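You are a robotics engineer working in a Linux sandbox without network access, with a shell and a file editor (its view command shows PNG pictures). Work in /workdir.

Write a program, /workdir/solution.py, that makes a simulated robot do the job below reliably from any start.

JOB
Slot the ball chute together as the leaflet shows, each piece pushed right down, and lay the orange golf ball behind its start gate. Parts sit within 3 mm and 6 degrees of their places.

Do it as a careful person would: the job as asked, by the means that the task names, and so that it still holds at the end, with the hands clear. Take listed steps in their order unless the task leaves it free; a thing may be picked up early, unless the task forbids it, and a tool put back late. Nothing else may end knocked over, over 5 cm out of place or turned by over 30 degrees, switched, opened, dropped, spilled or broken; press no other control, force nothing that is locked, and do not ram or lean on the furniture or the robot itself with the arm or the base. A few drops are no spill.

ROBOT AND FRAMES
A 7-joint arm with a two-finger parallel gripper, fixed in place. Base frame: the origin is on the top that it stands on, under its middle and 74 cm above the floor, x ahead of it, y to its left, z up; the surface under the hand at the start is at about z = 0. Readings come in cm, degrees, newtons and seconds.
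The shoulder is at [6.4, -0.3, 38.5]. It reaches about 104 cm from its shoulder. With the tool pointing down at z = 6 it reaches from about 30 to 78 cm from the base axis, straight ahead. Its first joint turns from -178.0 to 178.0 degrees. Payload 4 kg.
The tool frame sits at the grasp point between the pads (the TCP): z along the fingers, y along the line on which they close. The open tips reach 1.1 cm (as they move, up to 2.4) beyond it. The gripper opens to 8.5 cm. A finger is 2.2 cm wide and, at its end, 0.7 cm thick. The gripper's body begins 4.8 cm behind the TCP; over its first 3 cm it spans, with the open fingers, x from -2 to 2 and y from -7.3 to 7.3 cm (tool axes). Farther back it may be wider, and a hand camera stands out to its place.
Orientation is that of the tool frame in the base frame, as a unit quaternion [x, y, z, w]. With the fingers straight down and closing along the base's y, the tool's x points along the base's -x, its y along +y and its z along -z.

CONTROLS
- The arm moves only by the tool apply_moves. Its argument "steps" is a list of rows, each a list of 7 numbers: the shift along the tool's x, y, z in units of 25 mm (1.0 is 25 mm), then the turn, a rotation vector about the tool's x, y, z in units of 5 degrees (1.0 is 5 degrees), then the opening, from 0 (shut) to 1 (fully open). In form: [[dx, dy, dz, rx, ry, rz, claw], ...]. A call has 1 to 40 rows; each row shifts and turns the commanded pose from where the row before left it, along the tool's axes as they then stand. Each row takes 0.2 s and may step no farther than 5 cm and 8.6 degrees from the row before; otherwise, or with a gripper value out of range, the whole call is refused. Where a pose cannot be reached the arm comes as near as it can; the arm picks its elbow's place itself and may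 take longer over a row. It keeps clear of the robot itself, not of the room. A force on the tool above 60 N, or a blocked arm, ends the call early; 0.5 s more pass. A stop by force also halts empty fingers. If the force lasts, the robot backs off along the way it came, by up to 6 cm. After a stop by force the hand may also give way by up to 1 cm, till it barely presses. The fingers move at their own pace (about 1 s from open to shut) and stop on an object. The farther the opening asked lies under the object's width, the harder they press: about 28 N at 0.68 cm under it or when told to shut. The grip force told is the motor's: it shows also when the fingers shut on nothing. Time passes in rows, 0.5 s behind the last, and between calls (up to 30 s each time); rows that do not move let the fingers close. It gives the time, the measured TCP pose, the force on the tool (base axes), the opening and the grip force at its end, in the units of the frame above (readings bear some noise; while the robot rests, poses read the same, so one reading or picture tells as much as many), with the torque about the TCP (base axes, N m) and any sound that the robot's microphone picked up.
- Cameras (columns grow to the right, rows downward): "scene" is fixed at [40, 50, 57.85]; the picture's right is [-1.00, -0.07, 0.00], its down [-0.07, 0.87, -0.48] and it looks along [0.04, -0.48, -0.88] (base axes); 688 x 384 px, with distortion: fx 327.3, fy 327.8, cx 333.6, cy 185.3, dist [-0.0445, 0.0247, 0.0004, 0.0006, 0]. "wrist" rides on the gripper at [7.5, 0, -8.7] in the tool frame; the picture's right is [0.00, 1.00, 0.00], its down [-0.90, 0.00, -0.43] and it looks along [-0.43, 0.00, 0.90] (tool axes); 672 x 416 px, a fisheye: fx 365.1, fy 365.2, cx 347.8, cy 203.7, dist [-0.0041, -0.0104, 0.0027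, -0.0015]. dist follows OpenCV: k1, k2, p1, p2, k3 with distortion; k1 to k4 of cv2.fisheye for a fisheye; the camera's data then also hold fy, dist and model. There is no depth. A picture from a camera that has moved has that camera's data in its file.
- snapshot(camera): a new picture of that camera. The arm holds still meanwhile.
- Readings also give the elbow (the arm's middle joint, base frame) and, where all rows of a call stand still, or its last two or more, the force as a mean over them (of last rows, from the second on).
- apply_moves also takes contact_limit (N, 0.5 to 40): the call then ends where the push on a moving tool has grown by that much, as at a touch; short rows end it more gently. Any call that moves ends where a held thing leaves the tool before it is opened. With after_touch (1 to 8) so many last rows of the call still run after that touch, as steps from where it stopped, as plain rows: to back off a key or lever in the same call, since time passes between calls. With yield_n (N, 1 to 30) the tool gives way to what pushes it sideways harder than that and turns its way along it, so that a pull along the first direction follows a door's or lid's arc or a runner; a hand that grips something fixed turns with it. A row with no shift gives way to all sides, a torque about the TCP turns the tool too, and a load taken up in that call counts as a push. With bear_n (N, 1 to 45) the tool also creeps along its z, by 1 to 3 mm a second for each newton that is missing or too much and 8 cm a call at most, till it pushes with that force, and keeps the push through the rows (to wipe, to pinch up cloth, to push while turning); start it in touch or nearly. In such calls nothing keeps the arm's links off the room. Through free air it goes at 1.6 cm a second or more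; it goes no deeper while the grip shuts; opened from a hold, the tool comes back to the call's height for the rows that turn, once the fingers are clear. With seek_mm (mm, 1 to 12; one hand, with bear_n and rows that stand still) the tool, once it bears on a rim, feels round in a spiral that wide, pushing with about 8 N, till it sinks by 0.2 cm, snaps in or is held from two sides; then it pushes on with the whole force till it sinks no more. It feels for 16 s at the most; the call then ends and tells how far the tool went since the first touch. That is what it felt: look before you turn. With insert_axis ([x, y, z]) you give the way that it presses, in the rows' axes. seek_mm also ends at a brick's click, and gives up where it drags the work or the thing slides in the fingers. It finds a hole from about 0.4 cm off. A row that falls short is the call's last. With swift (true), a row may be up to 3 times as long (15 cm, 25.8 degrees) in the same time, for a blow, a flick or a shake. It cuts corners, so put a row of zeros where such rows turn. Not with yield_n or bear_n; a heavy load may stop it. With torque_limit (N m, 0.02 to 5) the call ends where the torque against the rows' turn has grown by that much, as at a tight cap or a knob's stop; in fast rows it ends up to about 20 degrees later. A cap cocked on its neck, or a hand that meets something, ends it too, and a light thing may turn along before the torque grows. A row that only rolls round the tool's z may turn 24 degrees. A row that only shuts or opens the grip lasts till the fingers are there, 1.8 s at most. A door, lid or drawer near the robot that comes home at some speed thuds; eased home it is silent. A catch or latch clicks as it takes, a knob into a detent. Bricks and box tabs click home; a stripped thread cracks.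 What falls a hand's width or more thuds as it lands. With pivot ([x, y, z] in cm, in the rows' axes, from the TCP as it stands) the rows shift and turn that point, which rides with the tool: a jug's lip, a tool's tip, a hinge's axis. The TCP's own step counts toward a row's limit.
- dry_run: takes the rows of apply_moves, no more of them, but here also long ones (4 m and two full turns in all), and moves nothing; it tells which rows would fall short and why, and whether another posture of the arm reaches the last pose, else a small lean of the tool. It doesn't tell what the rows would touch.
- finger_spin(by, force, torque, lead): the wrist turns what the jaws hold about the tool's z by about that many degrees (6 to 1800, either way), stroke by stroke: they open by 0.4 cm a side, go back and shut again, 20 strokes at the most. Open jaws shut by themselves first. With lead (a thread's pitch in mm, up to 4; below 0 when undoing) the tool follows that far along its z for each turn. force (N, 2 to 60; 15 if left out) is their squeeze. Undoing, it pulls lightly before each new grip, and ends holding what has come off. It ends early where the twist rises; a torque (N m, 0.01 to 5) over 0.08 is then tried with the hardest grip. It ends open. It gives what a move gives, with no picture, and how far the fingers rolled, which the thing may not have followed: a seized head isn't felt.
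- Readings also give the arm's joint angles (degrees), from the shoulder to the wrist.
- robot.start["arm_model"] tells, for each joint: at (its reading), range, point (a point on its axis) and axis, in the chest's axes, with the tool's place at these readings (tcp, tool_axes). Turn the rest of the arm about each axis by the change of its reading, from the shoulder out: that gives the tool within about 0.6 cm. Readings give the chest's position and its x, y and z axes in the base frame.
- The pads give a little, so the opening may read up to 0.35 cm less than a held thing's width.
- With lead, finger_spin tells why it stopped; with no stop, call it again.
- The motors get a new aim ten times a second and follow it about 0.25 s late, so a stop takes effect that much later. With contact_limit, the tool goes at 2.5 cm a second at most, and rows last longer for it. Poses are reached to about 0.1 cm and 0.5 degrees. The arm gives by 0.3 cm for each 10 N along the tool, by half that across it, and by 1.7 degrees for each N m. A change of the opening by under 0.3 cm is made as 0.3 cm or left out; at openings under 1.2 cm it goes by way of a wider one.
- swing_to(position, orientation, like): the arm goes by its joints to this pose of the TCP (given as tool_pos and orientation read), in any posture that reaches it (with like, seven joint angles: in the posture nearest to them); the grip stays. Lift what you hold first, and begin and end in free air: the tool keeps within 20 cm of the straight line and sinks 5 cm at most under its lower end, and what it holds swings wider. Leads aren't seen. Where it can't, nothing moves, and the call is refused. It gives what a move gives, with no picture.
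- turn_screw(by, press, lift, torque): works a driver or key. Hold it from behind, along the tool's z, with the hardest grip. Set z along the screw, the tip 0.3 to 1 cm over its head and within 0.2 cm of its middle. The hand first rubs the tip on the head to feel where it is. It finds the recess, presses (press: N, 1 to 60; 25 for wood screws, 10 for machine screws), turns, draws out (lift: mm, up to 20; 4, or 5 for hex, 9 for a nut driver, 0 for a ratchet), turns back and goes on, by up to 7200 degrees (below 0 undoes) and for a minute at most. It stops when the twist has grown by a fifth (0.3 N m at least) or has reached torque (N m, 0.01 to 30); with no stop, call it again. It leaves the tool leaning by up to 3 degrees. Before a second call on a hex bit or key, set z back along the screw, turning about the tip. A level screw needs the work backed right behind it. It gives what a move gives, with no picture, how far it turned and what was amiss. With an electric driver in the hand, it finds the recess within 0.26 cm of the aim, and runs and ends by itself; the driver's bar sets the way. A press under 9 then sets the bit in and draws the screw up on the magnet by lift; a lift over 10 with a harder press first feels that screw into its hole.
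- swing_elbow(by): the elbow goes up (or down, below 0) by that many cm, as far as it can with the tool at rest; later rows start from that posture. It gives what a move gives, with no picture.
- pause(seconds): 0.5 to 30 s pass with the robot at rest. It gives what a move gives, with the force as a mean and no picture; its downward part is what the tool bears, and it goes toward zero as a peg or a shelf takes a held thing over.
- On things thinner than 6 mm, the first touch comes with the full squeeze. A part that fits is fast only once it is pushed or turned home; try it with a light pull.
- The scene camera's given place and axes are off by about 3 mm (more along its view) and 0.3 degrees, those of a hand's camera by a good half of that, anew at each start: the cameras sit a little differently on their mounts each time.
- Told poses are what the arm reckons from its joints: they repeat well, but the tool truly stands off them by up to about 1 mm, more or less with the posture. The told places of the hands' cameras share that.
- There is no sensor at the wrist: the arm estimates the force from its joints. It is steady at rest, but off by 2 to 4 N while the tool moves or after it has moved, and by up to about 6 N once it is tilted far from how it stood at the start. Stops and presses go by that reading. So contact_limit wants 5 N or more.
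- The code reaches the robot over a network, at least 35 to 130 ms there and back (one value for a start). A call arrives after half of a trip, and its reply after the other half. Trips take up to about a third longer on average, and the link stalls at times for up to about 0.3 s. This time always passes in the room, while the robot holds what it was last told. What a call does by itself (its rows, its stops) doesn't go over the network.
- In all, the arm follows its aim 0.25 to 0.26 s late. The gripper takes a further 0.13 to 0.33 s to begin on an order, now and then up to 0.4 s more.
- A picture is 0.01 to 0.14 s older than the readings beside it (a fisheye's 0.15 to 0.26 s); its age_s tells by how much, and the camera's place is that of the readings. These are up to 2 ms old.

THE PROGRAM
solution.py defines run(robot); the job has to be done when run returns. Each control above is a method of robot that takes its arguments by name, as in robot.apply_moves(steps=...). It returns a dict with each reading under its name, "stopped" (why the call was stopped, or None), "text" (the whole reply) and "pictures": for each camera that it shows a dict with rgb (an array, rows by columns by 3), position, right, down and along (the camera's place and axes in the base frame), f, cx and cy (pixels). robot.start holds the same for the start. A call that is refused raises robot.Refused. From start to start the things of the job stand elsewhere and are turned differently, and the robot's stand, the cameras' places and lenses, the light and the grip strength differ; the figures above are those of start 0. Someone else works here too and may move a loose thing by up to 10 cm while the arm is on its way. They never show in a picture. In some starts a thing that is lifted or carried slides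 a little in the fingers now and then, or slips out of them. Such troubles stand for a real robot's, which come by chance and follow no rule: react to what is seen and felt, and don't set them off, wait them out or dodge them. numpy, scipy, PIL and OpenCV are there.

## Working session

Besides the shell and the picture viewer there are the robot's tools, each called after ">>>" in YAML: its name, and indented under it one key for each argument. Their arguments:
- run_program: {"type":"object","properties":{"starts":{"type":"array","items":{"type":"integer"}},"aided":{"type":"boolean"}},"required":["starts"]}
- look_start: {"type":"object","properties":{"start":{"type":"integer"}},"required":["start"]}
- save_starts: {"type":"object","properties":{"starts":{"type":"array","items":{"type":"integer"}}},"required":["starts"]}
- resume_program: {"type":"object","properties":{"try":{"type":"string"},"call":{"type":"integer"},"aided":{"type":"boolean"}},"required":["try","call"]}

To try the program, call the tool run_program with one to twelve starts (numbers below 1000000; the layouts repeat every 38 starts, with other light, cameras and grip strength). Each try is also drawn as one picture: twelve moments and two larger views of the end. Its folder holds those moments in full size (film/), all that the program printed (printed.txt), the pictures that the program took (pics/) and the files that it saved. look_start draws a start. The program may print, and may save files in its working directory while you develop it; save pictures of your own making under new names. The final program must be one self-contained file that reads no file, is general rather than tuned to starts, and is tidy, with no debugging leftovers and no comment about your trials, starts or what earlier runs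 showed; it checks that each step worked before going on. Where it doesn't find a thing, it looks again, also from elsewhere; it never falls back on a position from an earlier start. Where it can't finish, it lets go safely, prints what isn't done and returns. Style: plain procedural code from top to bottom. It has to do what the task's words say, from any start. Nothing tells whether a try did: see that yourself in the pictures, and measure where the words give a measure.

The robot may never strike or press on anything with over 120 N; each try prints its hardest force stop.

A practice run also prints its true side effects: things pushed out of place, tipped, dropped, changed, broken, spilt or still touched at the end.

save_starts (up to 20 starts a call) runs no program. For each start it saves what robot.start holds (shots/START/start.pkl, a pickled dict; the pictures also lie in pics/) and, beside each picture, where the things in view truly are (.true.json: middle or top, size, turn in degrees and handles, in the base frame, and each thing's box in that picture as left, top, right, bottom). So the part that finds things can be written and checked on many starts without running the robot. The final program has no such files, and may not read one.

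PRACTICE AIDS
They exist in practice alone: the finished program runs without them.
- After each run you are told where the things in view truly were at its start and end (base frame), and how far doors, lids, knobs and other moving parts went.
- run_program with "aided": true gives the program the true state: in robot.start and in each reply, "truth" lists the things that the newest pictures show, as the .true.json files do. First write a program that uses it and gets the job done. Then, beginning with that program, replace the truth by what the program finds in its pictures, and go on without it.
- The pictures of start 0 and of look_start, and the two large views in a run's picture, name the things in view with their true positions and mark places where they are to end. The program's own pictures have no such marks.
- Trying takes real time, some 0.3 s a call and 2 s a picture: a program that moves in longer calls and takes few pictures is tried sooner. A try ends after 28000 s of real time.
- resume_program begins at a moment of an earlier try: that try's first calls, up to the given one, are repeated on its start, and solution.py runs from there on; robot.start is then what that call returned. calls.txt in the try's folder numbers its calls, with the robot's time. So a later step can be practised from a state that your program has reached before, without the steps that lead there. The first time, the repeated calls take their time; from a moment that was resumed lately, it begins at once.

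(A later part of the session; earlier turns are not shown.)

```bash
cd /workdir && cat build.sh && wc -l src/*.py && cat src/a_geometry.py src/b_vision.py
```

```text
#!/bin/bash
cd /workdir; cat src/*.py "$@" > solution.py; python -m py_compile solution.py && wc -l solution.py
  255 src/a_geometry.py
  212 src/b_vision.py
  235 src/c_search.py
  187 src/d_motion.py
  142 src/e_plan.py
  357 src/f_job.py
 1388 total
"""Slots the ball chute together and lays the golf ball behind its start gate.

Lengths are in cm and angles in degrees. A pose is a 4 x 4 matrix in the robot's base frame.
"""
import contextlib
import functools
import itertools

import cv2
import numpy as np
from scipy.spatial.transform import Rotation

inv, norm = np.linalg.inv, np.linalg.norm
X, Y, Z = np.eye(3)


# ---------------------------------------------------------------- poses

def shift(x, y, z):
    pose = np.eye(4)
    pose[:3, 3] = x, y, z
    return pose


def turn(axis, degrees):
    pose = np.eye(4)
    pose[:3, :3] = Rotation.from_rotvec(np.radians(degrees) * np.asarray(axis, float)).as_matrix()
    return pose


def raised(pose, height):
    return shift(0, 0, height) @ pose


def turned_about(pose, point, axis, degrees):
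    return shift(*point) @ turn(axis, degrees) @ shift(*-point) @ pose


def placed(pose, points):
    return np.asarray(points, float) @ pose[:3, :3].T + pose[:3, 3]


def turn_between(first, second):
    """The rotation vector, in base axes, that leads from the first pose to the second."""
    return np.degrees(Rotation.from_matrix(second[:3, :3] @ first[:3, :3].T).as_rotvec())


def step_between(first, second):
    return np.append(second[:3, 3] - first[:3, 3], turn_between(first, second))


def nudged(pose, step):
    """The pose after a step: a shift and a rotation vector, both in base axes."""
    return shift(*step[:3]) @ turned_about(pose, pose[:3, 3], step[3:], 1)


def unit(vectors):
    return vectors / (norm(vectors, axis=-1, keepdims=True) + 1e-12)


def heading(vector):
    return np.degrees(np.arctan2(vector[1], vector[0]))


def wrapped(degrees):
    return (degrees + 180) % 360 - 180


# ---------------------------------------------------------------- the kit's shapes

CELL = 0.05


def rectangle(x, y, length, width):
    return [(x + i * length / 2, y + j * width / 2) for i, j in ((-1, -1), (1, -1), (1, 1), (-1, 1))]


def mirrored(half):
    return half + [(-x, y) for x, y in reversed(half)]


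def slot(x, mouth_in, floor, mouth_out, way):
    """A chamfered slot at x, for an outline that runs along +x (way 1) or -x (way -1)."""
    lead = 0.4 * np.sign(floor - mouth_in)
    return [(x - 0.53 * way, mouth_in), (x - 0.33 * way, mouth_in + lead), (x - 0.33 * way, floor),
            (x + 0.33 * way, floor), (x + 0.33 * way, mouth_out + lead), (x + 0.53 * way, mouth_out)]


def chevron(x):
    return [(x + 0.21, 0), (x - 1.52, 1.3), (x - 1.68, 1.1), (x - 0.21, 0), (x - 1.68, -1.1), (x - 1.52, -1.3)]


def ring_edges(ring, z, face, hole):
    """Short pieces of a ring's edges, each as its two ends and the normals of its face and wall."""
    ring = np.array([(x, y, z) for x, y in ring])
    if (cv2.contourArea(ring[:, :2].astype(np.float32), True) > 0) == hole:
        ring = ring[::-1]
    edges = []
    for a, b in zip(ring, np.roll(ring, -1, 0)):
        length, along = norm(b - a), unit(b - a)
        if length > 0.55:
            cuts = np.linspace(0.15, length - 0.15, int(np.ceil(length / 1.1)) + 1)
            edges += [(a + s * along, a + t * along, face * Z, np.cross(along, Z)) for s, t in zip(cuts, cuts[1:])]
    return edges


def make_shape(slabs, marks=()):
    """A shape of slabs (rings, low z, high z), outline first; marks are printed on the first slab."""
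    edges, fields = [], []
    for rings, low, high in slabs:
        corner = np.min(rings[0], 0) - 2
        inside = np.zeros(((np.max(rings[0], 0) + 2 - corner) / CELL).astype(int)[::-1], np.uint8)
        for k, ring in enumerate(rings):
            edges += ring_edges(ring, high, 1, k > 0) + ring_edges(ring, low, -1, k > 0)
            cv2.fillPoly(inside, [np.round((np.array(ring) - corner) / CELL).astype(np.int32)], int(k == 0))
        field = cv2.distanceTransform(1 - inside, cv2.DIST_L2, 5) - cv2.distanceTransform(inside, cv2.DIST_L2, 5)
        fields.append((corner, (field + 0.5) * CELL, low, high))
    printed = [edge[:3] + (Z,) for ring in marks for edge in ring_edges(ring, slabs[0][2], 1, True)]
    return {"slabs": slabs, "fields": fields, "edges": np.array(edges + printed),
            "middle": np.append(np.min(slabs[0][0][0], 0) + np.max(slabs[0][0][0], 0), 0) / 2}


def field_at(corner, field, points):
    cell = np.clip(np.round((points[..., :2] - corner) / CELL).astype(int), 0, np.array(field.shape[::-1]) - 1)
    return field[cell[..., 1], cell[..., 0]]


def distance_to(name, pose, points):
    """How far points lie outside a thing (below 0: inside); exact only within 2 cm."""
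    local = placed(inv(pose), points)
    if name == "ball":
        return norm(local, axis=-1) - BALL_RADIUS
    nearest = np.inf
    for corner, field, low, high in SHAPES[name]["fields"]:
        across = np.maximum(low - local[..., 2], local[..., 2] - high)
        nearest = np.minimum(nearest, np.maximum(field_at(corner, field, local), across))
    return nearest


CARD = 0.6
SLOPE = 20.0
BALL_RADIUS = 2.135
SIDE_Y = 2.85
BOARD_TOP = 0.6
BASE_THICKNESS = 1.8

# Upright pieces have x across, y up and z through the card; the bed has x downhill from its hole.
TALL_BRACE = mirrored([(1.8, -1.1), (2.0, -0.7), (2.0, 0), (4.6, 0), (4.6, 7.22), *slot(SIDE_Y, 7.22, 3.62, 7.22, -1),
                       (1.0, 7.22), (1.0, 10.0), (0.8, 10.4)])
SHORT_BRACE = mirrored([(1.0, -1.1), (1.2, -0.7), (1.2, 0), (4.6, 0), (4.6, 3.02), *slot(SIDE_Y, 3.02, 1.52, 3.02, -1)])
GATE = mirrored([(3.2, 1.44), (3.2, 0.4), (3.4, 0), (4.6, 0), (4.6, 4.4), (3.4, 5.8)])
SIDE = [(-11, 0), *slot(-8.5, 0, 3.62, 0, 1), *slot(3, 0, 1.52, 0, 1), (11.5, 0), (11.5, 2.4),
        *slot(-0.78, 6.68, 5.63, 7.06, -1), (-11, 10.59)]
BED = [rectangle(9.45, 0, 23.7, 4.5), rectangle(0, 0, 0.95, 2.1)]

# The work board's rack slots: x, y and length.
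RACK_SLOTS = [(-9, -9, 4.08), (-3, -9, 2.48), (3, -9, 9.28), (-18.5, 0, 22.6), (-23.5, 0, 22.6)]
SLOT_RINGS = [rectangle(x, y, 0.68, length) for x, y, length in RACK_SLOTS]
SLOT_FLOOR = 1.0

SHAPES = {
    "board": make_shape([([rectangle(0, 0, 54, 30)], 0, BOARD_TOP),
                         ([rectangle(0, -9, 24, 10.4)] + SLOT_RINGS[:3], BOARD_TOP, 2.2),
                         ([rectangle(-21, 0, 10, 25)] + SLOT_RINGS[3:], BOARD_TOP, 2.6),
                         ([rectangle(21.5, -6, 7, 1.2)], BOARD_TOP, 2.0),
                         ([rectangle(21.5, 7, 7, 1.2)], BOARD_TOP, 2.0)]),
    "base": make_shape([([rectangle(0, 0, 27, 10.4), rectangle(-8.5, 0, 0.68, 4.08), rectangle(3, 0, 0.68, 2.48)],
                         -BASE_THICKNESS, 0)], [rectangle(12.4, 0, 0.8, 10.4)]),
    "bed": make_shape([(BED, -CARD / 2, CARD / 2)], [chevron(x) for x in (10.8, 14.63, 18.47)]),
    "tall brace": make_shape([([TALL_BRACE], -CARD / 2, CARD / 2)]),
    "short brace": make_shape([([SHORT_BRACE], -CARD / 2, CARD / 2)]),
    "first side": make_shape([([SIDE], -CARD / 2, CARD / 2)]),
    "second side": make_shape([([SIDE], -CARD / 2, CARD / 2)]),
    "gate": make_shape([([GATE], -CARD / 2, CARD / 2)]),
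}


def middle_of(name, pose):
    return pose[:3, 3] if name == "ball" else placed(pose, SHAPES[name]["middle"])


def points_of(name):
    if name == "ball":
        return BALL_RADIUS * unit(box_points(np.array([(-1, -1, -1), (1, 1, 1)]), 0.7))
    return SHAPES[name]["edges"][:, :2].reshape(-1, 3)


def apart(name, first, second):
    """The farthest that any point of a thing moves from the first pose to the second."""
    return norm(placed(first, points_of(name)) - placed(second, points_of(name)), axis=1).max()


ALONG = turn(X, 90)
ACROSS = turn(Z, -90) @ ALONG

# Where the leaflet puts the pieces, in its order, from the middle of the base's top (x toward the red line).
SEATS = {"tall brace": shift(-8.5, 0, 0) @ ACROSS,
         "short brace": shift(3, 0, 0) @ ACROSS,
         "bed": shift(-8.5, 0, 7.65) @ turn(Y, SLOPE),
         "first side": shift(0, SIDE_Y, 0) @ ALONG,
         "second side": shift(0, -SIDE_Y, 0) @ ALONG,
         "gate": shift(-0.78, 0, 4.2) @ ACROSS}
BALL_SEAT = shift(-3.2, 0, 8.31)
STEPS = [*SEATS, "ball"]

# How the work board's racks and battens hold the pieces.
RACKED = {"tall brace": shift(-9, -9, 2.2) @ ACROSS,
          "short brace": shift(-3, -9, 2.2) @ ACROSS,
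          "bed": shift(21.5, 9.45, 2.3) @ turn(Z, -90),
          "first side": shift(-18.5, 0.25, 1.0) @ ACROSS,
          "second side": shift(-23.5, 0.25, 1.0) @ ACROSS,
          "gate": shift(3, -9, 1.0) @ ACROSS}


# ---------------------------------------------------------------- the hand's shape

FULL_OPENING = 8.53


def tip_reach(opening):
    """How far the finger tips stand beyond the TCP; they swing on a parallel linkage."""
    return np.sqrt(5.71 ** 2 - (opening / 2 - 0.49) ** 2) - 3.25


def finger_boxes(opening):
    """Pairs of opposite corners, in the tool frame, of boxes round the fingers."""
    y, tip = opening / 2, tip_reach(opening)
    boxes = np.array([[(-1.1, y, tip - 3.8), (1.1, y + 0.75, tip)],
                      [(-0.8, y, tip - 3.8), (0.8, y + 1.4, tip - 0.7)],
                      [(-1.5, y, tip - 5.6), (1.5, y + 2.9, tip - 3.7)],
                      [(-1.9, y + 0.3, -5.0), (1.9, y / 2 + 5.1, tip - 4.7)]])
    return np.concatenate([boxes, boxes * (1, -1, 1)])


# The palm, the wrist and the housings and cameras on it.
BODY_BOXES = np.array([[(-2, -7.3, -9.5), (2, 7.3, -4.8)], [(-3.9, -3.9, -36), (3.9, 3.9, -9.3)],
                       [(-5.7, -2.2, -12.5), (-3, 2.2, -8)], [(4, -2, -12.5), (10.4, 2, -8.2)],
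                       [(4, -4.6, -16.5), (8.5, 4.6, -13.5)]])


def box_points(box, spacing):
    ticks = [np.linspace(low, high, int(np.ceil(abs(high - low) / spacing)) + 1) for low, high in box.T]
    grid = np.stack(np.meshgrid(*ticks), -1).reshape(-1, 3)
    return grid[np.isclose(grid[:, None], box).any((1, 2))]


@functools.cache
def hand_points(opening):
    """Points on the hand in the tool frame, and the room that each should have; the tips may touch."""
    spacings = (0.6, 0.8, 1.2, 1.6) * 2
    points = np.vstack([box_points(*pair) for pair in zip(finger_boxes(opening), spacings)]
                       + [box_points(box, 2.2) for box in BODY_BOXES])
    return points, np.minimum(0.1 * (tip_reach(opening) - points[:, 2]) - 0.08, 1.0)


# ---------------------------------------------------------------- pictures

def make_view(picture, tool=None, opening=None):
    """A picture made ready for measuring. The tool's pose and opening are given for the wrist camera."""
    camera = shift(*picture["position"])
    axes = np.array([picture["right"], picture["down"], picture["along"]]).T
    camera[:3, :3] = Rotation.from_matrix(axes).as_matrix()
    image = cv2.GaussianBlur(np.asarray(picture["rgb"], np.float32), (0, 0), 0.6)
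    view = {"lens": picture, "camera": camera, "tool": tool, "image": image * 180 / np.percentile(image, 95)}
    covered = np.ones(image.shape[:2], np.uint8)
    covered[1:-1, 1:-1] = 0
    if tool is not None:
        for box in finger_boxes(opening):
            corners = np.stack(np.meshgrid(*box.T), -1).reshape(-1, 3)
            pixels = lens_pixels(picture, placed(inv(camera) @ tool, corners))
            cv2.fillConvexPoly(covered, cv2.convexHull(pixels.astype(np.int32)), 1)
    view["free"] = 1 - cv2.dilate(covered, np.ones((11, 11), np.uint8))
    return view


def lens_pixels(lens, points):
    """Pixels of points that are given in the camera's own axes."""
    x, y, z = np.moveaxis(points, -1, 0)
    k = [float(term) for term in lens["dist"]]
    if lens["model"] == "fisheye":
        radius = np.hypot(x, y) + 1e-9
        angle = np.arctan2(radius, z)
        s = np.minimum(angle, 1.3) ** 2
        scale = angle * (1 + s * (k[0] + s * (k[1] + s * (k[2] + s * k[3])))) / radius
        u, v = x * scale, y * scale
    else:
        x, y = x / np.maximum(z, 1), y / np.maximum(z, 1)
        s = np.minimum(x * x + y * y, 3)
        scale = 1 + s * (k[0] + s * (k[1] + s * k[4]))
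        u = x * scale + 2 * k[2] * x * y + k[3] * (s + 2 * x * x)
        v = y * scale + 2 * k[3] * x * y + k[2] * (s + 2 * y * y)
    return np.stack([lens["f"] * u + lens["cx"], lens["fy"] * v + lens["cy"]], -1)


def camera_of(job, view):
    """The camera's pose, with the wrist camera's measured mounting error taken out."""
    return view["camera"] if view["tool"] is None else view["camera"] @ job["mount"]


def pixels_of(job, view, points):
    return lens_pixels(view["lens"], placed(inv(camera_of(job, view)), points))


def rays_of(view, pixels):
    """Lines of sight through pixels, in the camera's own axes, with z = 1."""
    lens = view["lens"]
    matrix = np.array([[lens["f"], 0, lens["cx"]], [0, lens["fy"], lens["cy"]], [0, 0, 1]], float)
    undistort = cv2.fisheye.undistortPoints if lens["model"] == "fisheye" else cv2.undistortPoints
    flat = undistort(np.array(pixels, float).reshape(-1, 1, 2), matrix, np.array(lens["dist"], float))[:, 0]
    return np.column_stack([flat, np.ones(len(flat))])


def sample(image, pixels):
    """The image's values at an array of pixels; 0 outside it."""
    flat = np.clip(pixels, -9, 9999).reshape(-1, 2).astype(np.float32)
    padded = np.pad(flat, ((0, 1024 - len(flat) % 1024), (0, 0))).reshape(-1, 1024, 2)
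    values = cv2.remap(image, padded, None, cv2.INTER_LINEAR)
    return values.reshape(-1, *image.shape[2:])[:len(flat)].reshape(pixels.shape[:-1] + image.shape[2:])


def hidden_by(name, pose, points, eye, margin):
    """Which points a thing, grown by the margin, hides from the eye."""
    points, eye = placed(inv(pose), points), placed(inv(pose), eye)
    toward, far = unit(eye - points), norm(eye - points, axis=1)
    if name == "ball":
        nearest = np.maximum(-(points * toward).sum(1), 0)
        return norm(points + toward * nearest[:, None], axis=1) < BALL_RADIUS + margin
    hidden = np.zeros(len(points), bool)
    for corner, field, low, high in SHAPES[name]["fields"]:
        ends = [np.clip((z - points[:, 2]) / (toward[:, 2] + 1e-9), 0.25, far) for z in (low - margin / 2, high + margin / 2)]
        line = points + toward * np.linspace(*ends, 16)[..., None]
        hidden |= (ends[0] != ends[1]) & (field_at(corner, field, line) < margin).any(0)
    return hidden


def in_sight(job, view, name, pose, points):
    """Which points of a thing are in the picture, with no finger or known thing before them."""
    seen = sample(view["free"], pixels_of(job, view, points)) > 0
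    eye = camera_of(job, view)[:3, 3]
    for other, place in {**job["poses"], name: pose}.items():
        seen[seen] = ~hidden_by(other, place, points[seen], eye, -0.05 if other == name else 0.12)
    return seen


# ---------------------------------------------------------------- fitting shapes to edges

def ball_outline(eye):
    """The ball's outline, as short edges, for an eye at that place from its middle."""
    share = BALL_RADIUS / max(norm(eye), 3)
    rim = Rotation.from_rotvec(np.linspace(0, 2 * np.pi, 49)[:, None] * unit(eye)).apply(unit(np.cross(eye, (1, 2, 0.1))))
    rim = BALL_RADIUS * (np.sqrt(1 - share ** 2) * rim + share * unit(eye))
    return np.stack([rim[:-1], rim[1:]], 1)


def visible_edges(job, view, name, pose):
    """The ends, in the thing's own frame, of those of its edges that the view should show."""
    eye = placed(inv(pose), camera_of(job, view)[:3, 3])
    if name == "ball":
        edges = ball_outline(eye)
    else:
        edges = SHAPES[name]["edges"]
        toward = unit(eye - edges[:, 0])
        face, wall = (edges[:, 2] * toward).sum(1), (edges[:, 3] * toward).sum(1)
        edges = edges[(face > 0.15) | ((name in SEATS) & (wall > 0.3) & (face < 0.03)), :2]
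    return edges[in_sight(job, view, name, pose, placed(pose, edges.mean(1)))]


def measure_edges(job, view, ends, radius):
    """For each edge: its normal in the picture, the way in pixels to the edge found there, and its contrast."""
    share = np.linspace(0, 1, 7)[:, None]
    pixels = pixels_of(job, view, ends[:, :1] * (1 - share) + ends[:, 1:] * share)
    normal = unit(pixels[:, -1] - pixels[:, 0])[:, ::-1] * (1, -1)
    steps = np.arange(-radius - 1, radius + 1.1, 0.5)
    profile = sample(view["image"], pixels[:, :, None] + normal[:, None, None] * steps[:, None]).mean(1)
    slope = norm(profile[:, 2:] - profile[:, :-2], axis=-1)
    before, peak, after = slope[:, :-2], slope[:, 1:-1], slope[:, 2:]
    merit = np.sqrt(peak) * ((peak >= before) & (peak > after)) * np.exp(-(steps[2:-2] / radius) ** 2)
    best = np.arange(len(ends)), merit.argmax(1)
    fine = 0.25 * (after - before)[best] / np.maximum((2 * peak - before - after)[best], 1e-6)
    return normal, steps[2:-2][best[1]] + np.clip(fine, -0.25, 0.25), peak[best] * (merit[best] > 0)


def edge_equations(job, view, pose, edges, radius):
    """Weighted rows that tie the edges' misses to small moves of the thing and of the camera."""
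    camera = camera_of(job, view)
    ends = placed(pose, edges)
    normal, miss, contrast = measure_edges(job, view, ends, radius)
    points = ends.mean(1)
    local = placed(inv(camera), points)
    moved = lens_pixels(view["lens"], local[:, None] + 0.01 * np.eye(3)) - lens_pixels(view["lens"], local)[:, None]
    rate = (moved * normal[:, None]).sum(-1) / 0.01
    base_rate = rate @ camera[:3, :3].T
    of_thing = np.hstack([base_rate, np.radians(np.cross(points - pose[:3, 3], base_rate))])
    of_camera = -np.hstack([rate, np.radians(np.cross(local, rate))])
    weight = np.clip((contrast - 3) / 12, 0, 1) / np.sqrt(1 + (4 * miss / radius) ** 2)
    return of_thing * weight[:, None], of_camera * weight[:, None], miss * weight


def fit_pose(job, views, name, pose, spread, axes=np.eye(4), radii=(6, 4, 3, 2, 2)):
    """Draws a thing's pose onto the edges in the views. spread: the doubt in its shift and turn along the axes."""
    prior, total = np.kron(np.eye(2), axes[:3, :3].T) / np.array(spread)[:, None], np.zeros(6)
    for k, radius in enumerate(radii):
        if k % 2 == 0:
            edges = [visible_edges(job, view, name, pose) for view in views]
        rows, misses = [prior], [-prior @ total]
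        for view, seen in zip(views, edges):
            of_thing, _, miss = edge_equations(job, view, pose, seen, radius)
            rows.append(of_thing)
            misses.append(miss)
        step = np.linalg.lstsq(np.vstack(rows), np.concatenate(misses), rcond=None)[0]
        pose, total = nudged(pose, step), total + step
    return pose


def edges_found(job, views, name, pose):
    """For each edge that the views should show, whether there is one just where this pose puts it."""
    found = []
    for view in views:
        _, miss, contrast = measure_edges(job, view, placed(pose, visible_edges(job, view, name, pose)), 4)
        found += list((abs(miss) < 1.2) & (contrast > 5))
    return found


def support(job, views, name, pose):
    found = edges_found(job, views, name, pose)
    return sum(found) / max(len(found), 12)


FREE = (1.0, 1.0, 1.0, 8.0, 8.0, 8.0)
LEVEL = (0.5, 0.5, 0.1, 0.01, 0.01, 2.0)
SLIDING = (0.2, 0.2, 0.005, 0.005, 0.005, 1.0)


def calibrate_mount(job, views):
    """Fits the board, the base and the wrist camera's mounting error to views from several sides."""
    spread = np.array(LEVEL + LEVEL + (0.2, 0.2, 0.3, 0.3, 0.3, 0.3))
    total = np.zeros(18)
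    for radius in (8, 6, 4, 3, 2, 2):
        rows, misses = [np.diag(1 / spread)], [-total / spread]
        for view in views:
            for k, name in enumerate(("board", "base")):
                pose = job["poses"][name]
                of_thing, of_camera, miss = edge_equations(job, view, pose, visible_edges(job, view, name, pose), radius)
                rows.append(np.hstack([of_thing * (k == 0), of_thing * (k == 1), of_camera]))
                misses.append(miss)
        step = np.linalg.lstsq(np.vstack(rows), np.concatenate(misses), rcond=None)[0]
        total += step
        job["poses"]["board"] = nudged(job["poses"]["board"], step[:6])
        job["poses"]["base"] = nudged(job["poses"]["base"], step[6:12])
        job["mount"] = job["mount"] @ nudged(np.eye(4), step[12:])
    job["poses"]["board"][2, 3] = job["poses"]["base"][2, 3] - BASE_THICKNESS - BOARD_TOP


def aligned(job, views):
    """The views, each shifted so that they agree on where the board is; the arm's error varies with its posture."""
    fits = [fit_pose(job, [view], "board", job["poses"]["board"], (0.05,) * 3 + (0.001,) * 3, radii=(5, 3, 2)) for view in views]
    places = np.array(fits)[:, :3, 3]
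    return [{**view, "camera": shift(*places.mean(0) - place) @ view["camera"]} for view, place in zip(views, places)]


def reading_bias(views):
    """The steady gap between the tool's told place and the place that the wrist camera's data imply."""
    rows = [np.hstack([view["tool"][:3, :3], np.eye(3)]) for view in views] + [0.1 * np.eye(6)[3:]]
    gaps = [view["camera"][:3, 3] - view["tool"][:3, 3] for view in views] + [np.zeros(3)]
    return np.linalg.lstsq(np.vstack(rows), np.concatenate(gaps), rcond=None)[0][3:]
```

```bash
cd /workdir && cat src/c_search.py src/d_motion.py
```

```text
# ---------------------------------------------------------------- searching for shapes

RANDOM = np.random.default_rng(0)

# Hue, the leeway in it and the least saturation.
BROWN, BLUE, RED, ORANGE = (25, 12, 0.2), (222, 25, 0.22), (2, 12, 0.45), (24.5, 12.5, 0.58)
COLOURS = {"tall brace": BROWN, "short brace": BROWN, "bed": BROWN, "first side": BLUE, "second side": BLUE,
           "gate": RED, "ball": ORANGE}


def edge_distances(job, view, sought):
    """For eight directions, each pixel's distance to an edge that runs that way and belongs to no other known thing."""
    slopes = np.stack([cv2.Sobel(view["image"], cv2.CV_32F, *order) for order in ((1, 0), (0, 1))])
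    dx, dy = np.take_along_axis(slopes, norm(slopes, axis=0).argmax(-1)[None, ..., None], -1)[..., 0]
    edges = cv2.Canny(dx.astype(np.int16), dy.astype(np.int16), 22, 45, L2gradient=True) * view["free"]
    for name, pose in job["poses"].items():
        if name != sought:
            lines = pixels_of(job, view, placed(pose, visible_edges(job, view, name, pose)))
            cv2.polylines(edges, list(np.round(lines).astype(np.int32)), False, 0, 6 if name in SEATS else 3)
    direction = np.degrees(np.arctan2(dx, -dy))
    others = [(edges == 0) | (abs(wrapped(2 * direction - 45 * k)) > 40) for k in range(8)]
    return np.array([cv2.distanceTransform(other.astype(np.uint8), cv2.DIST_L2, 3) for other in others])


def coloured_like(view, name):
    """Which pixels might, by their colour, belong to a thing."""
    if name not in COLOURS:
        return view["free"]
    hue, saturation, _ = cv2.split(cv2.cvtColor(view["image"], cv2.COLOR_RGB2HSV))
    own_hue, leeway, least_saturation = COLOURS[name]
    return view["free"] * (abs(wrapped(hue - own_hue)) < leeway) * (saturation > least_saturation)


def edge_scores(job, view, distances, coloured, name, poses, tolerance):
    """For each of many poses, how well a thing's outline meets edges that have its colour within; clutter counts little."""
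    edges = SHAPES[name]["edges"]
    edges = edges[edges[:, 2, 2] > 0]
    starts, ends, _, walls = edges[::1 + len(edges) // 60].transpose(1, 0, 2)
    points = np.vstack([starts, ends, (starts + ends) / 2 - 0.5 * walls * (1, 1, 0)]).astype(np.float32)
    local = (inv(camera_of(job, view)) @ poses).astype(np.float32)
    if name in SEATS:
        from_behind = (local[:, :3, 2] * local[:, :3, 3]).sum(1) > 0
        local[from_behind, :3, 3] -= CARD * local[from_behind, :3, 2]
    reach = 1 + tolerance * view["lens"]["f"] / np.median(norm(local[:, :3, 3], axis=1))
    nearness = np.maximum(1 - distances / reach, 0)
    nearness = np.array([near - 0.7 * cv2.blur(near, (int(6 * reach),) * 2) for near in nearness]) * view["free"]
    scores = []
    for some in np.array_split(local, 1 + len(local) // 500):
        pixels = lens_pixels(view["lens"], points @ some[:, :3, :3].transpose(0, 2, 1) + some[:, None, :3, 3])
        first, second, inner = np.split(np.clip(pixels + 0.5, 0, np.array(coloured.shape[::-1]) - 1).T, 3, axis=1)
        way = np.round(heading(second - first) / 22.5).astype(int) % 8
        (column, row), (inner_column, inner_row) = ((first + second) / 2).astype(int), inner.astype(int)
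        scores.append(((nearness[way, row, column] + 0.1 * (name in COLOURS)) * coloured[inner_row, inner_column]).mean(0))
    return np.concatenate(scores)


def poses_from(steps):
    """Poses from rows of a shift and a rotation vector."""
    poses = np.tile(np.eye(4), (len(steps), 1, 1))
    poses[:, :3, :3] = Rotation.from_rotvec(np.radians(steps[:, 3:])).as_matrix()
    poses[:, :3, 3] = steps[:, :3]
    return poses


def shaken(poses, pivot, spread, axes):
    """Each pose shifted and turned at random about a point of the thing; spread is along the given axes."""
    steps = RANDOM.normal(size=(len(poses), 6)) * spread
    moves = poses_from((steps.reshape(-1, 3) @ axes[:3, :3].T).reshape(-1, 6))
    pivots = poses[:, :3, :3] @ pivot + poses[:, :3, 3]
    moves[:, :3, 3] += pivots - (moves[:, :3, :3] @ pivots[..., None])[..., 0]
    return moves @ poses


def climb(rate, guesses, pivot, spread, axes):
    """Improves the most promising guesses in ever finer steps; rate(poses, fineness) scores them. Best first."""
    poses, scores = guesses, rate(guesses, 1.5)
    for share, size in ((1, 1.2), (0.7, 0.9), (0.4, 0.7), (0.2, 0.5), (0.1, 0.35), (0.05, 0.25), (0, 0.15), (0, 0.1)):
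        poses = poses[np.argsort(-scores)[:12 + int(share * len(guesses) / 250)]]
        trials = shaken(np.repeat(poses, 40, 0), pivot, size * np.array(spread), axes)
        trials[::40] = poses
        scores = rate(trials, size).reshape(-1, 40)
        poses, scores = trials[40 * np.arange(len(poses)) + scores.argmax(1)], scores.max(1)
    return poses[np.argsort(-scores)]


def search_poses(job, views, name, guesses, spread, axes=np.eye(4)):
    clues = [(view, edge_distances(job, view, name), coloured_like(view, name)) for view in views]

    def rate(poses, tolerance):
        # The worst view counts less, as it may show the piece edge on.
        scores = np.array([edge_scores(job, *clue, name, poses, tolerance) for clue in clues])
        return scores.sum(0) - 0.6 * scores.min(0)

    return climb(rate, guesses, SHAPES[name]["middle"], spread, axes)


def best_fit(job, views, name, poses, spread, axes=np.eye(4)):
    """Fits each of the poses and gives the one that most edges bear out; a piece can't lie within another thing."""
    def merit(pose):
        sunk = -room_at(job, placed(pose, points_of(name)), name) if name in SEATS else 0
        return sum(found - 0.45 for found in edges_found(job, views, name, pose)) - 400 * np.clip(sunk - 0.2, 0, 0.5).mean()

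    return max((fit_pose(job, views, name, pose, spread, axes) for pose in poses), key=merit)


def find_level(job, views, name, centre, radius):
    """Searches for a thing that stands level at the centre's height, within the radius round it."""
    count = 20000 + int(25 * radius ** 2)
    guesses = poses_from(RANDOM.uniform(-1, 1, (count, 6)) * (radius, radius, 0, 0, 0, 180) + (*centre, 0, 0, 0))
    return best_fit(job, views, name, search_poses(job, views, name, guesses, (0.7, 0.7, 0, 0, 0, 2.5)), LEVEL)


def find_piece(job, views, name, centre):
    """Searches for a piece that lies or leans anyhow round the centre, or sits askew in its seat or rack."""
    count = 200000
    tilt = np.where(RANDOM.random(count) < 0.4, RANDOM.normal(0, 8, count), RANDOM.uniform(0, 90, count))
    angles = [RANDOM.uniform(0, 360, count), tilt + RANDOM.choice((0, 180), count), RANDOM.uniform(0, 360, count)]
    guesses = np.tile(np.eye(4), (count, 1, 1))
    guesses[:, :3, :3] = Rotation.from_euler("zxz", np.transpose(angles), degrees=True).as_matrix()
    guesses[:, :2, 3] = centre[:2] + RANDOM.normal(0, 10, (count, 2)) - guesses[:, :2, :3] @ SHAPES[name]["middle"]
    ground = RANDOM.choice((0.4, 2.3, 4, 6, 8, 10), count, p=(0.35, 0.35, 0.1, 0.1, 0.05, 0.05))
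    guesses[:, 2, 3] = ground - (guesses[:, 2, :3] @ points_of(name)[::9].T).min(1)
    slotted = [raised(job["poses"]["base"] @ SEATS[name], 1), raised(job["poses"]["board"] @ RACKED[name], 1)]
    askew = shaken(np.repeat(slotted, 15000, 0), SHAPES[name]["middle"], (1.2, 1.2, 1.2, 15, 15, 15), np.eye(4))
    poses = [pose for some in (guesses, askew) for pose in search_poses(job, views, name, some, (0.6, 0.6, 0.4, 7, 7, 5))]
    return best_fit(job, views, name, poses, FREE)


def measure_piece(job, views, name, likely):
    """Fits a piece from its likely poses. A pose farther off is taken only if it is clearly borne out better."""
    starts = [pose @ shift(0, 0, z) for pose in likely for z in (0, 0.17, -0.17, 0.35, -0.35)]
    near = best_fit(job, views, name, starts, (0.3, 0.3, 0.3, 1.5, 1.5, 1.5))
    if support(job, views, name, near) > 0.85:
        return near
    guesses = shaken(np.repeat(likely, 8000, 0), SHAPES[name]["middle"], (0.7, 0.7, 0.7, 8, 8, 8), np.eye(4))
    far = best_fit(job, views, name, [near, *search_poses(job, views, name, guesses, (0.3, 0.3, 0.3, 3, 3, 3))], FREE)
    gain = support(job, views, name, far) - support(job, views, name, near)
    return far if gain > min(apart(name, near, far) / 8, 0.1) else near


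def find_ball(job, views, centre):
    """Tries each orange patch as the ball, at the distance that its size tells, if there is room for it there."""
    guesses = []
    for view in views:
        orange = coloured_like(view, "ball") * (view["image"].max(2) > 50)
        unclipped = cv2.erode(view["free"], None)
        for patch in cv2.findContours(orange, cv2.RETR_EXTERNAL, cv2.CHAIN_APPROX_NONE)[0]:
            rim = patch[sample(unclipped, patch) > 0]
            if cv2.contourArea(patch) > 150 and len(rim) > 25:
                rays = unit(rays_of(view, rim))
                cones = np.linalg.pinv(RANDOM.choice(rays, (200, 3))).sum(2)
                angles = np.arccos(np.clip(rays @ unit(cones).T, -1, 1))
                widths = np.arccos(np.clip(1 / norm(cones, axis=1), 0, 0.9999))
                best = (abs(angles - widths) < 0.003).sum(0).argmax()
                distances = BALL_RADIUS / np.sin(widths[best] + np.array([0, 0.004, 0.008]))
                guesses += list(placed(camera_of(job, view), unit(cones[best]) * distances[:, None]))
    guesses = [shift(*guess) for guess in guesses if room_at(job, guess[None], "ball")[0] > -1]
    return best_fit(job, views, "ball", [shift(*centre), *guesses], (2, 2, 2, 0.01, 0.01, 0.01))


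# ---------------------------------------------------------------- how a thing sits in the fingers

def between_pads(name, grip, place):
    """A held thing's pose in the tool frame, centred between the pads and square to them."""
    if name != "ball":
        closing = place[:3, :3] @ grip["tool"][:3, 1]
        place = turned_about(place, 1.4 * Z, np.cross(closing, Y), np.degrees(1))
    return shift(0, -placed(place @ grip["tool"], 1.4 * Z)[1], 0) @ place


def flute_image(view, blur):
    """The fine pattern down the picture's columns, with the shading taken out."""
    light = np.log(view["image"].mean(2) + 20)
    return cv2.GaussianBlur(light, (1, 0), 0, sigmaY=blur) - cv2.GaussianBlur(light, (1, 0), 0, sigmaY=3 + 2 * blur)


def rim_points(job, view, name, pose):
    """Points across a pinched piece's cut edge, in its own frame, for each picture row that shows that edge."""
    ring = np.array(SHAPES[name]["slabs"][0][0][0])
    line = np.vstack([np.linspace(a, b, int(norm(b - a) / 0.02) + 1) for a, b in zip(ring, np.roll(ring, -1, 0))])
    line = np.column_stack([line, np.zeros(len(line))])
    toward = unit(placed(inv(pose), camera_of(job, view)[:3, 3]) - line)
    sight = line[:, None] + toward[:, None] * np.arange(0.3, 12, 0.1)[:, None]
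    line = line[(distance_to(name, np.eye(4), sight) > 0).all(1)]
    rows, first = np.unique(np.round(pixels_of(job, view, placed(pose, line))[:, 1]), return_index=True)
    line = line[first[(rows > 0) & (rows < len(view["image"]))][8:-8]]
    return (line[:, None] + np.linspace(-0.22, 0.22, 5)[:, None] * Z).reshape(-1, 3)


def match_flutes(job, view, held):
    """Follows a pinched piece, which the camera sees edge on, by the pattern of its corrugated edge."""
    before = held["first view"]
    points = rim_points(job, before, held["name"], before["tool"] @ held["first place"])

    def patterns(shown, places, size):
        local = (inv(camera_of(job, shown)) @ shown["tool"] @ places).astype(np.float32)
        some = points[::1 if size < 0.5 else 3].astype(np.float32)
        pixels = lens_pixels(shown["lens"], some @ local[:, :3, :3].transpose(0, 2, 1) + local[:, None, :3, 3])
        return unit(np.tanh(8 * sample(flute_image(shown, 0.6 + size), pixels)))

    def rate(places, size):
        return patterns(view, places, size) @ patterns(before, held["first place"][None], size)[0]

    # The pattern nearly repeats, so each wider guess (not slid, slid a little, slid far) must be clearly more alike.
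    pivot, place, likeness = placed(inv(held["place"]), Z), held["place"], 0
    for count, slid in ((100, 0), (600, 0.1), (25000, 1)):
        spread = slid * np.array([0.8, 0, 1.2, 0, 6, 0])
        guesses = shaken(np.tile(shift(0, 0, slid) @ held["place"], (count, 1, 1)), pivot, spread, np.eye(4))
        best = climb(rate, guesses, pivot, np.sqrt(slid) * np.array([0.12, 0, 0.15, 0, 1, 0]) + (0, 0.03, 0, 0.3, 0, 0.3), np.eye(4))
        if rate(best[:1], 0.1)[0] > likeness + 0.08:
            place, likeness = best[0] if slid else place, rate(best[:1], 0.1)[0]
        if likeness > 0.85:
            break
    return between_pads(held["name"], held["grip"], place), likeness


def match_outline(job, view, held):
    """Follows a piece that is held by its rim, so that the camera sees its face."""
    name, tool, spread = held["name"], view["tool"], (1, 0.1, 1, 5, 8, 0.5)
    pose = fit_pose(job, [view], name, tool @ held["place"], spread, tool)
    guesses = shaken(np.tile(pose, (15000, 1, 1)), placed(inv(held["place"]), Z), (0.8, 0, 0.8, 5, 12, 0), tool)
    poses = search_poses(job, [view], name, guesses, (0.3, 0, 0.3, 2, 3, 0), tool)
    pose = best_fit(job, [view], name, [pose, *poses[:6]], spread, tool)
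    pose = best_fit(job, [view], name, [pose @ shift(x, 0, 0) for x in (0, 0.45, -0.45)], spread, tool)
    return inv(tool) @ pose, support(job, [view], name, pose)


def match_ball(job, view, held):
    """Follows the held ball. A slide toward the palm is left out, lest the fingers go down between the sides."""
    pose, place = find_ball(job, [view], placed(view["tool"], held["place"][:3, 3])), held["place"].copy()
    x, y, z = placed(inv(view["tool"]), pose[:3, 3])
    place[:3, 3] = x, y, max(z, held["first place"][2, 3])
    return place, support(job, [view], "ball", pose)


# ---------------------------------------------------------------- reach and room

SHOULDER = np.array([6.0, 0.0, 38.5])
UPPER_ARM, FOREARM, WRIST_TO_TCP = 42.1, 31.4, 30.95
SHORTEST_REACH, LONGEST_REACH = 28.0, 72.3
DOWN = turn(X, 180)


def wrist_of(tool):
    """With the elbow up: the wrist's distance from the shoulder, its bend and its roll."""
    span = tool[:3, 3] - WRIST_TO_TCP * tool[:3, 2] - SHOULDER
    reach = norm(span)
    angle = np.arccos(np.clip((reach ** 2 + FOREARM ** 2 - UPPER_ARM ** 2) / (2 * reach * FOREARM), -1, 1))
    forearm = (np.cos(angle) * span / reach + np.sin(angle) * unit(span * span[2] - Z * reach ** 2)) @ tool[:3, :3]
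    return reach, np.degrees(np.arccos(np.clip(forearm[2], -1, 1))), heading(forearm)


def lean_of(tool):
    """The rotation vector that takes the tool's z from straight down to where it points."""
    return unit(np.array([tool[1, 2], -tool[0, 2], 0])) * np.degrees(np.arccos(np.clip(-tool[2, 2], -1, 1)))


def strain(tool):
    """How awkward a pose is for the arm; infinite where it is out of reach."""
    lean = norm(lean_of(tool))
    reach, bend, roll = wrist_of(tool)
    if lean > 62 or not SHORTEST_REACH < reach < LONGEST_REACH or bend > 107 or abs(roll) > 168:
        return np.inf
    return (lean / 35) ** 2 + (roll / 150) ** 4 + max(25 - bend, bend - 95, 0) / 10 + max(34 - reach, 0) / 3


def within_reach(tool):
    """The pose, leaning and if need be shifted as far as the arm's length asks."""
    outward = unit((tool[:3, 3] - SHOULDER) * (1, 1, 0)) * (1 if wrist_of(tool)[0] > SHORTEST_REACH else -1)
    for _ in range(120):
        if SHORTEST_REACH < wrist_of(tool)[0] < LONGEST_REACH:
            break
        if tool[:3, 2] @ outward < 0.6:
            tool = turned_about(tool, tool[:3, 3], np.cross(outward, Z), 1)
        else:
            tool = shift(*-outward) @ tool
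    return tool


def room_at(job, points, ignored=None):
    """How far points are from the table, the known things, and the leaflet and the wall behind the board."""
    room = points[..., 2].copy()
    for name, pose in job["poses"].items():
        if name != ignored:
            near = points[..., 2] < placed(pose, points_of(name))[:, 2].max() + 3
            room[near] = np.minimum(room[near], distance_to(name, pose, points[near]))
        if name == "board":
            x, y, z = np.moveaxis(placed(inv(pose), points), -1, 0)
            room = np.min([room, np.max([15.5 + 0.3 * z - y, z - 27, abs(x) - 27], 0), 46 - y], 0)
    return room


def hand_room(job, tools, opening, ignored=None):
    """The least room that the hand has to spare in any of these poses."""
    points, needed = hand_points(round(opening, 1))
    return (room_at(job, np.array([placed(tool, points) for tool in tools]), ignored) - needed).min()


# ---------------------------------------------------------------- moving

def tool_pose(job):
    pose = shift(*job["bias"] + job["reading"]["tool_pos"])
    pose[:3, :3] = Rotation.from_quat(job["reading"]["orientation"]).as_matrix()
    return pose


def rows_through(job, poses, step, spin):
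    """Rows that lead from the commanded pose through these poses, none longer than step or spin."""
    rows, start = [], job["aim"]
    for end in poses:
        way, rotation = end[:3, 3] - start[:3, 3], turn_between(start, end)
        count = int(max(1, np.ceil(norm(way) / step), np.ceil(norm(rotation) / spin)))
        for k in range(count):
            axes = (turn(rotation, k / count) @ start)[:3, :3]
            rows.append([*(way @ axes / count / 2.5), *(rotation @ axes / count / 5), job["opening"] / FULL_OPENING])
        start = end
    return np.array(rows).tolist()


def move(job, poses, step=4.0, **limits):
    """Moves the tool through the poses. False if it was stopped on the way; raises if it lost what it held."""
    rows = rows_through(job, poses, step, min(8.0, 10 * step))
    for first in range(0, len(rows), 40):
        job["reading"] = job["robot"].apply_moves(steps=rows[first:first + 40], **limits)
        if job["reading"]["stopped"]:
            break
    stopped, held = job["reading"]["stopped"], job["held"]
    job["aim"] = tool_pose(job) if stopped else poses[-1]
    if held:
        job["poses"][held["name"]] = tool_pose(job) @ held["place"]
        if "left the tool" in (stopped or "") or job["reading"]["opening"] < held["least opening"]:
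            job["held"] = None
            raise RuntimeError("it slipped out of the fingers")
    return not stopped


def set_fingers(job, opening):
    job["opening"] = opening
    move(job, [job["aim"]] * 2)


def trust_reading(job, share):
    """Draws the reckoned aim, which drifts as the rows add up, toward the measured pose. For free air only."""
    job["aim"] = nudged(job["aim"], share * step_between(job["aim"], tool_pose(job)))


def settle(job, target, point):
    """Aims at the target anew until a point that rides with the tool is at its place; the height matters less."""
    for tolerance in np.linspace(0.02, 0.05, 7):
        miss = norm((placed(target, point) - placed(tool_pose(job), point)) * (1, 1, 0.3))
        if miss < tolerance or norm(tool_pose(job) - target) > 0.8:
            break
        trust_reading(job, np.clip(4 * miss, 0.2, 0.8))
        move(job, [target])


def crossing(start, end, way_round):
    """Poses along a straight way from start to end; way_round adds whole turns about the vertical."""
    leans = np.array([lean_of(start), lean_of(end)])
    first, last = (heading((turn(lean, -1) @ pose)[:3, 0]) for lean, pose in zip(leans, (start, end)))
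    swing = wrapped(last - first) + 360 * way_round
    count = int(max(norm(end[:3, 3] - start[:3, 3]) / 3, (abs(swing) + norm(leans[1] - leans[0])) / 7.5)) + 2
    return [within_reach(shift(*start[:3, 3] * (1 - s) + end[:3, 3] * s) @ turn((1 - s, s) @ leans, 1)
                         @ turn(Z, first + s * swing) @ DOWN) for s in np.linspace(0, 1, count)]


def way_is_clear(job, poses):
    held = job["held"]
    if not held:
        return hand_room(job, poses, FULL_OPENING) > 0.8
    load = np.array([placed(pose @ held["place"], points_of(held["name"])) for pose in poses])
    return min(hand_room(job, poses, job["opening"], held["name"]), room_at(job, load, held["name"]).min() - 1) > 0.8


def rise(job, height):
    """Lifts the hand to at least this height, slanting away from the robot's stand if that is in the way."""
    for slant in (0, 0.7, 1.5):
        lift = height - job["aim"][2, 3]
        if lift < 0.5 or move(job, [within_reach(shift(slant * lift, 0, lift) @ job["aim"])], 2):
            return


def mend_posture(job):
    """Brings the elbow back up and the wrist the usual way round, high in the air, if the arm has wound itself up."""
    joints = job["reading"]["joint angles"]
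    if joints[5] < 0 or abs(joints[4]) > 100 or abs(joints[2]) > 70:
        x, y, z = job["aim"][:3, 3]
        high = within_reach(raised(job["aim"], max(0, 34 - z)))
        _, bend, roll = wrist_of(high)
        if move(job, [high], 2):
            with contextlib.suppress(job["robot"].Refused):
                job["reading"] = job["robot"].swing_to(position=job["reading"]["tool_pos"], orientation=job["reading"]["orientation"],
                                                       like=[heading((x, y)), 30, 0, 80, 0, bend, roll])
                job["aim"] = tool_pose(job)


def travel(job, target):
    """Goes up as far as needed to pass everything, across, and down to the target."""
    mend_posture(job)
    start = job["aim"]

    def over(height, way_round):
        return crossing(raised(start, height - start[2, 3]), raised(target, height - target[2, 3]), way_round)

    def worst_roll(way_round):
        rolls = [job["reading"]["joint angles"][6]] + [wrist_of(pose)[2] for pose in over(20, way_round)]
        return abs(np.unwrap(rolls, period=360)[-1])

    lowest = max(start[2, 3], target[2, 3])
    for way_round in sorted((0, -1, 1), key=worst_roll)[:2]:
        for height in np.arange(lowest, max(lowest + 1, 45), 2):
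            way = over(height, way_round)
            if way_is_clear(job, way):
                break
        rows = rows_through(job, way[::1 + len(way) // 12] + [way[-1], target], 100, 180)
        if "would fall short" not in job["robot"].dry_run(steps=rows):
            if not move(job, way + [target]):
                raise RuntimeError("the arm was stopped on its way")
            return
    raise RuntimeError("the arm can't get there")
```

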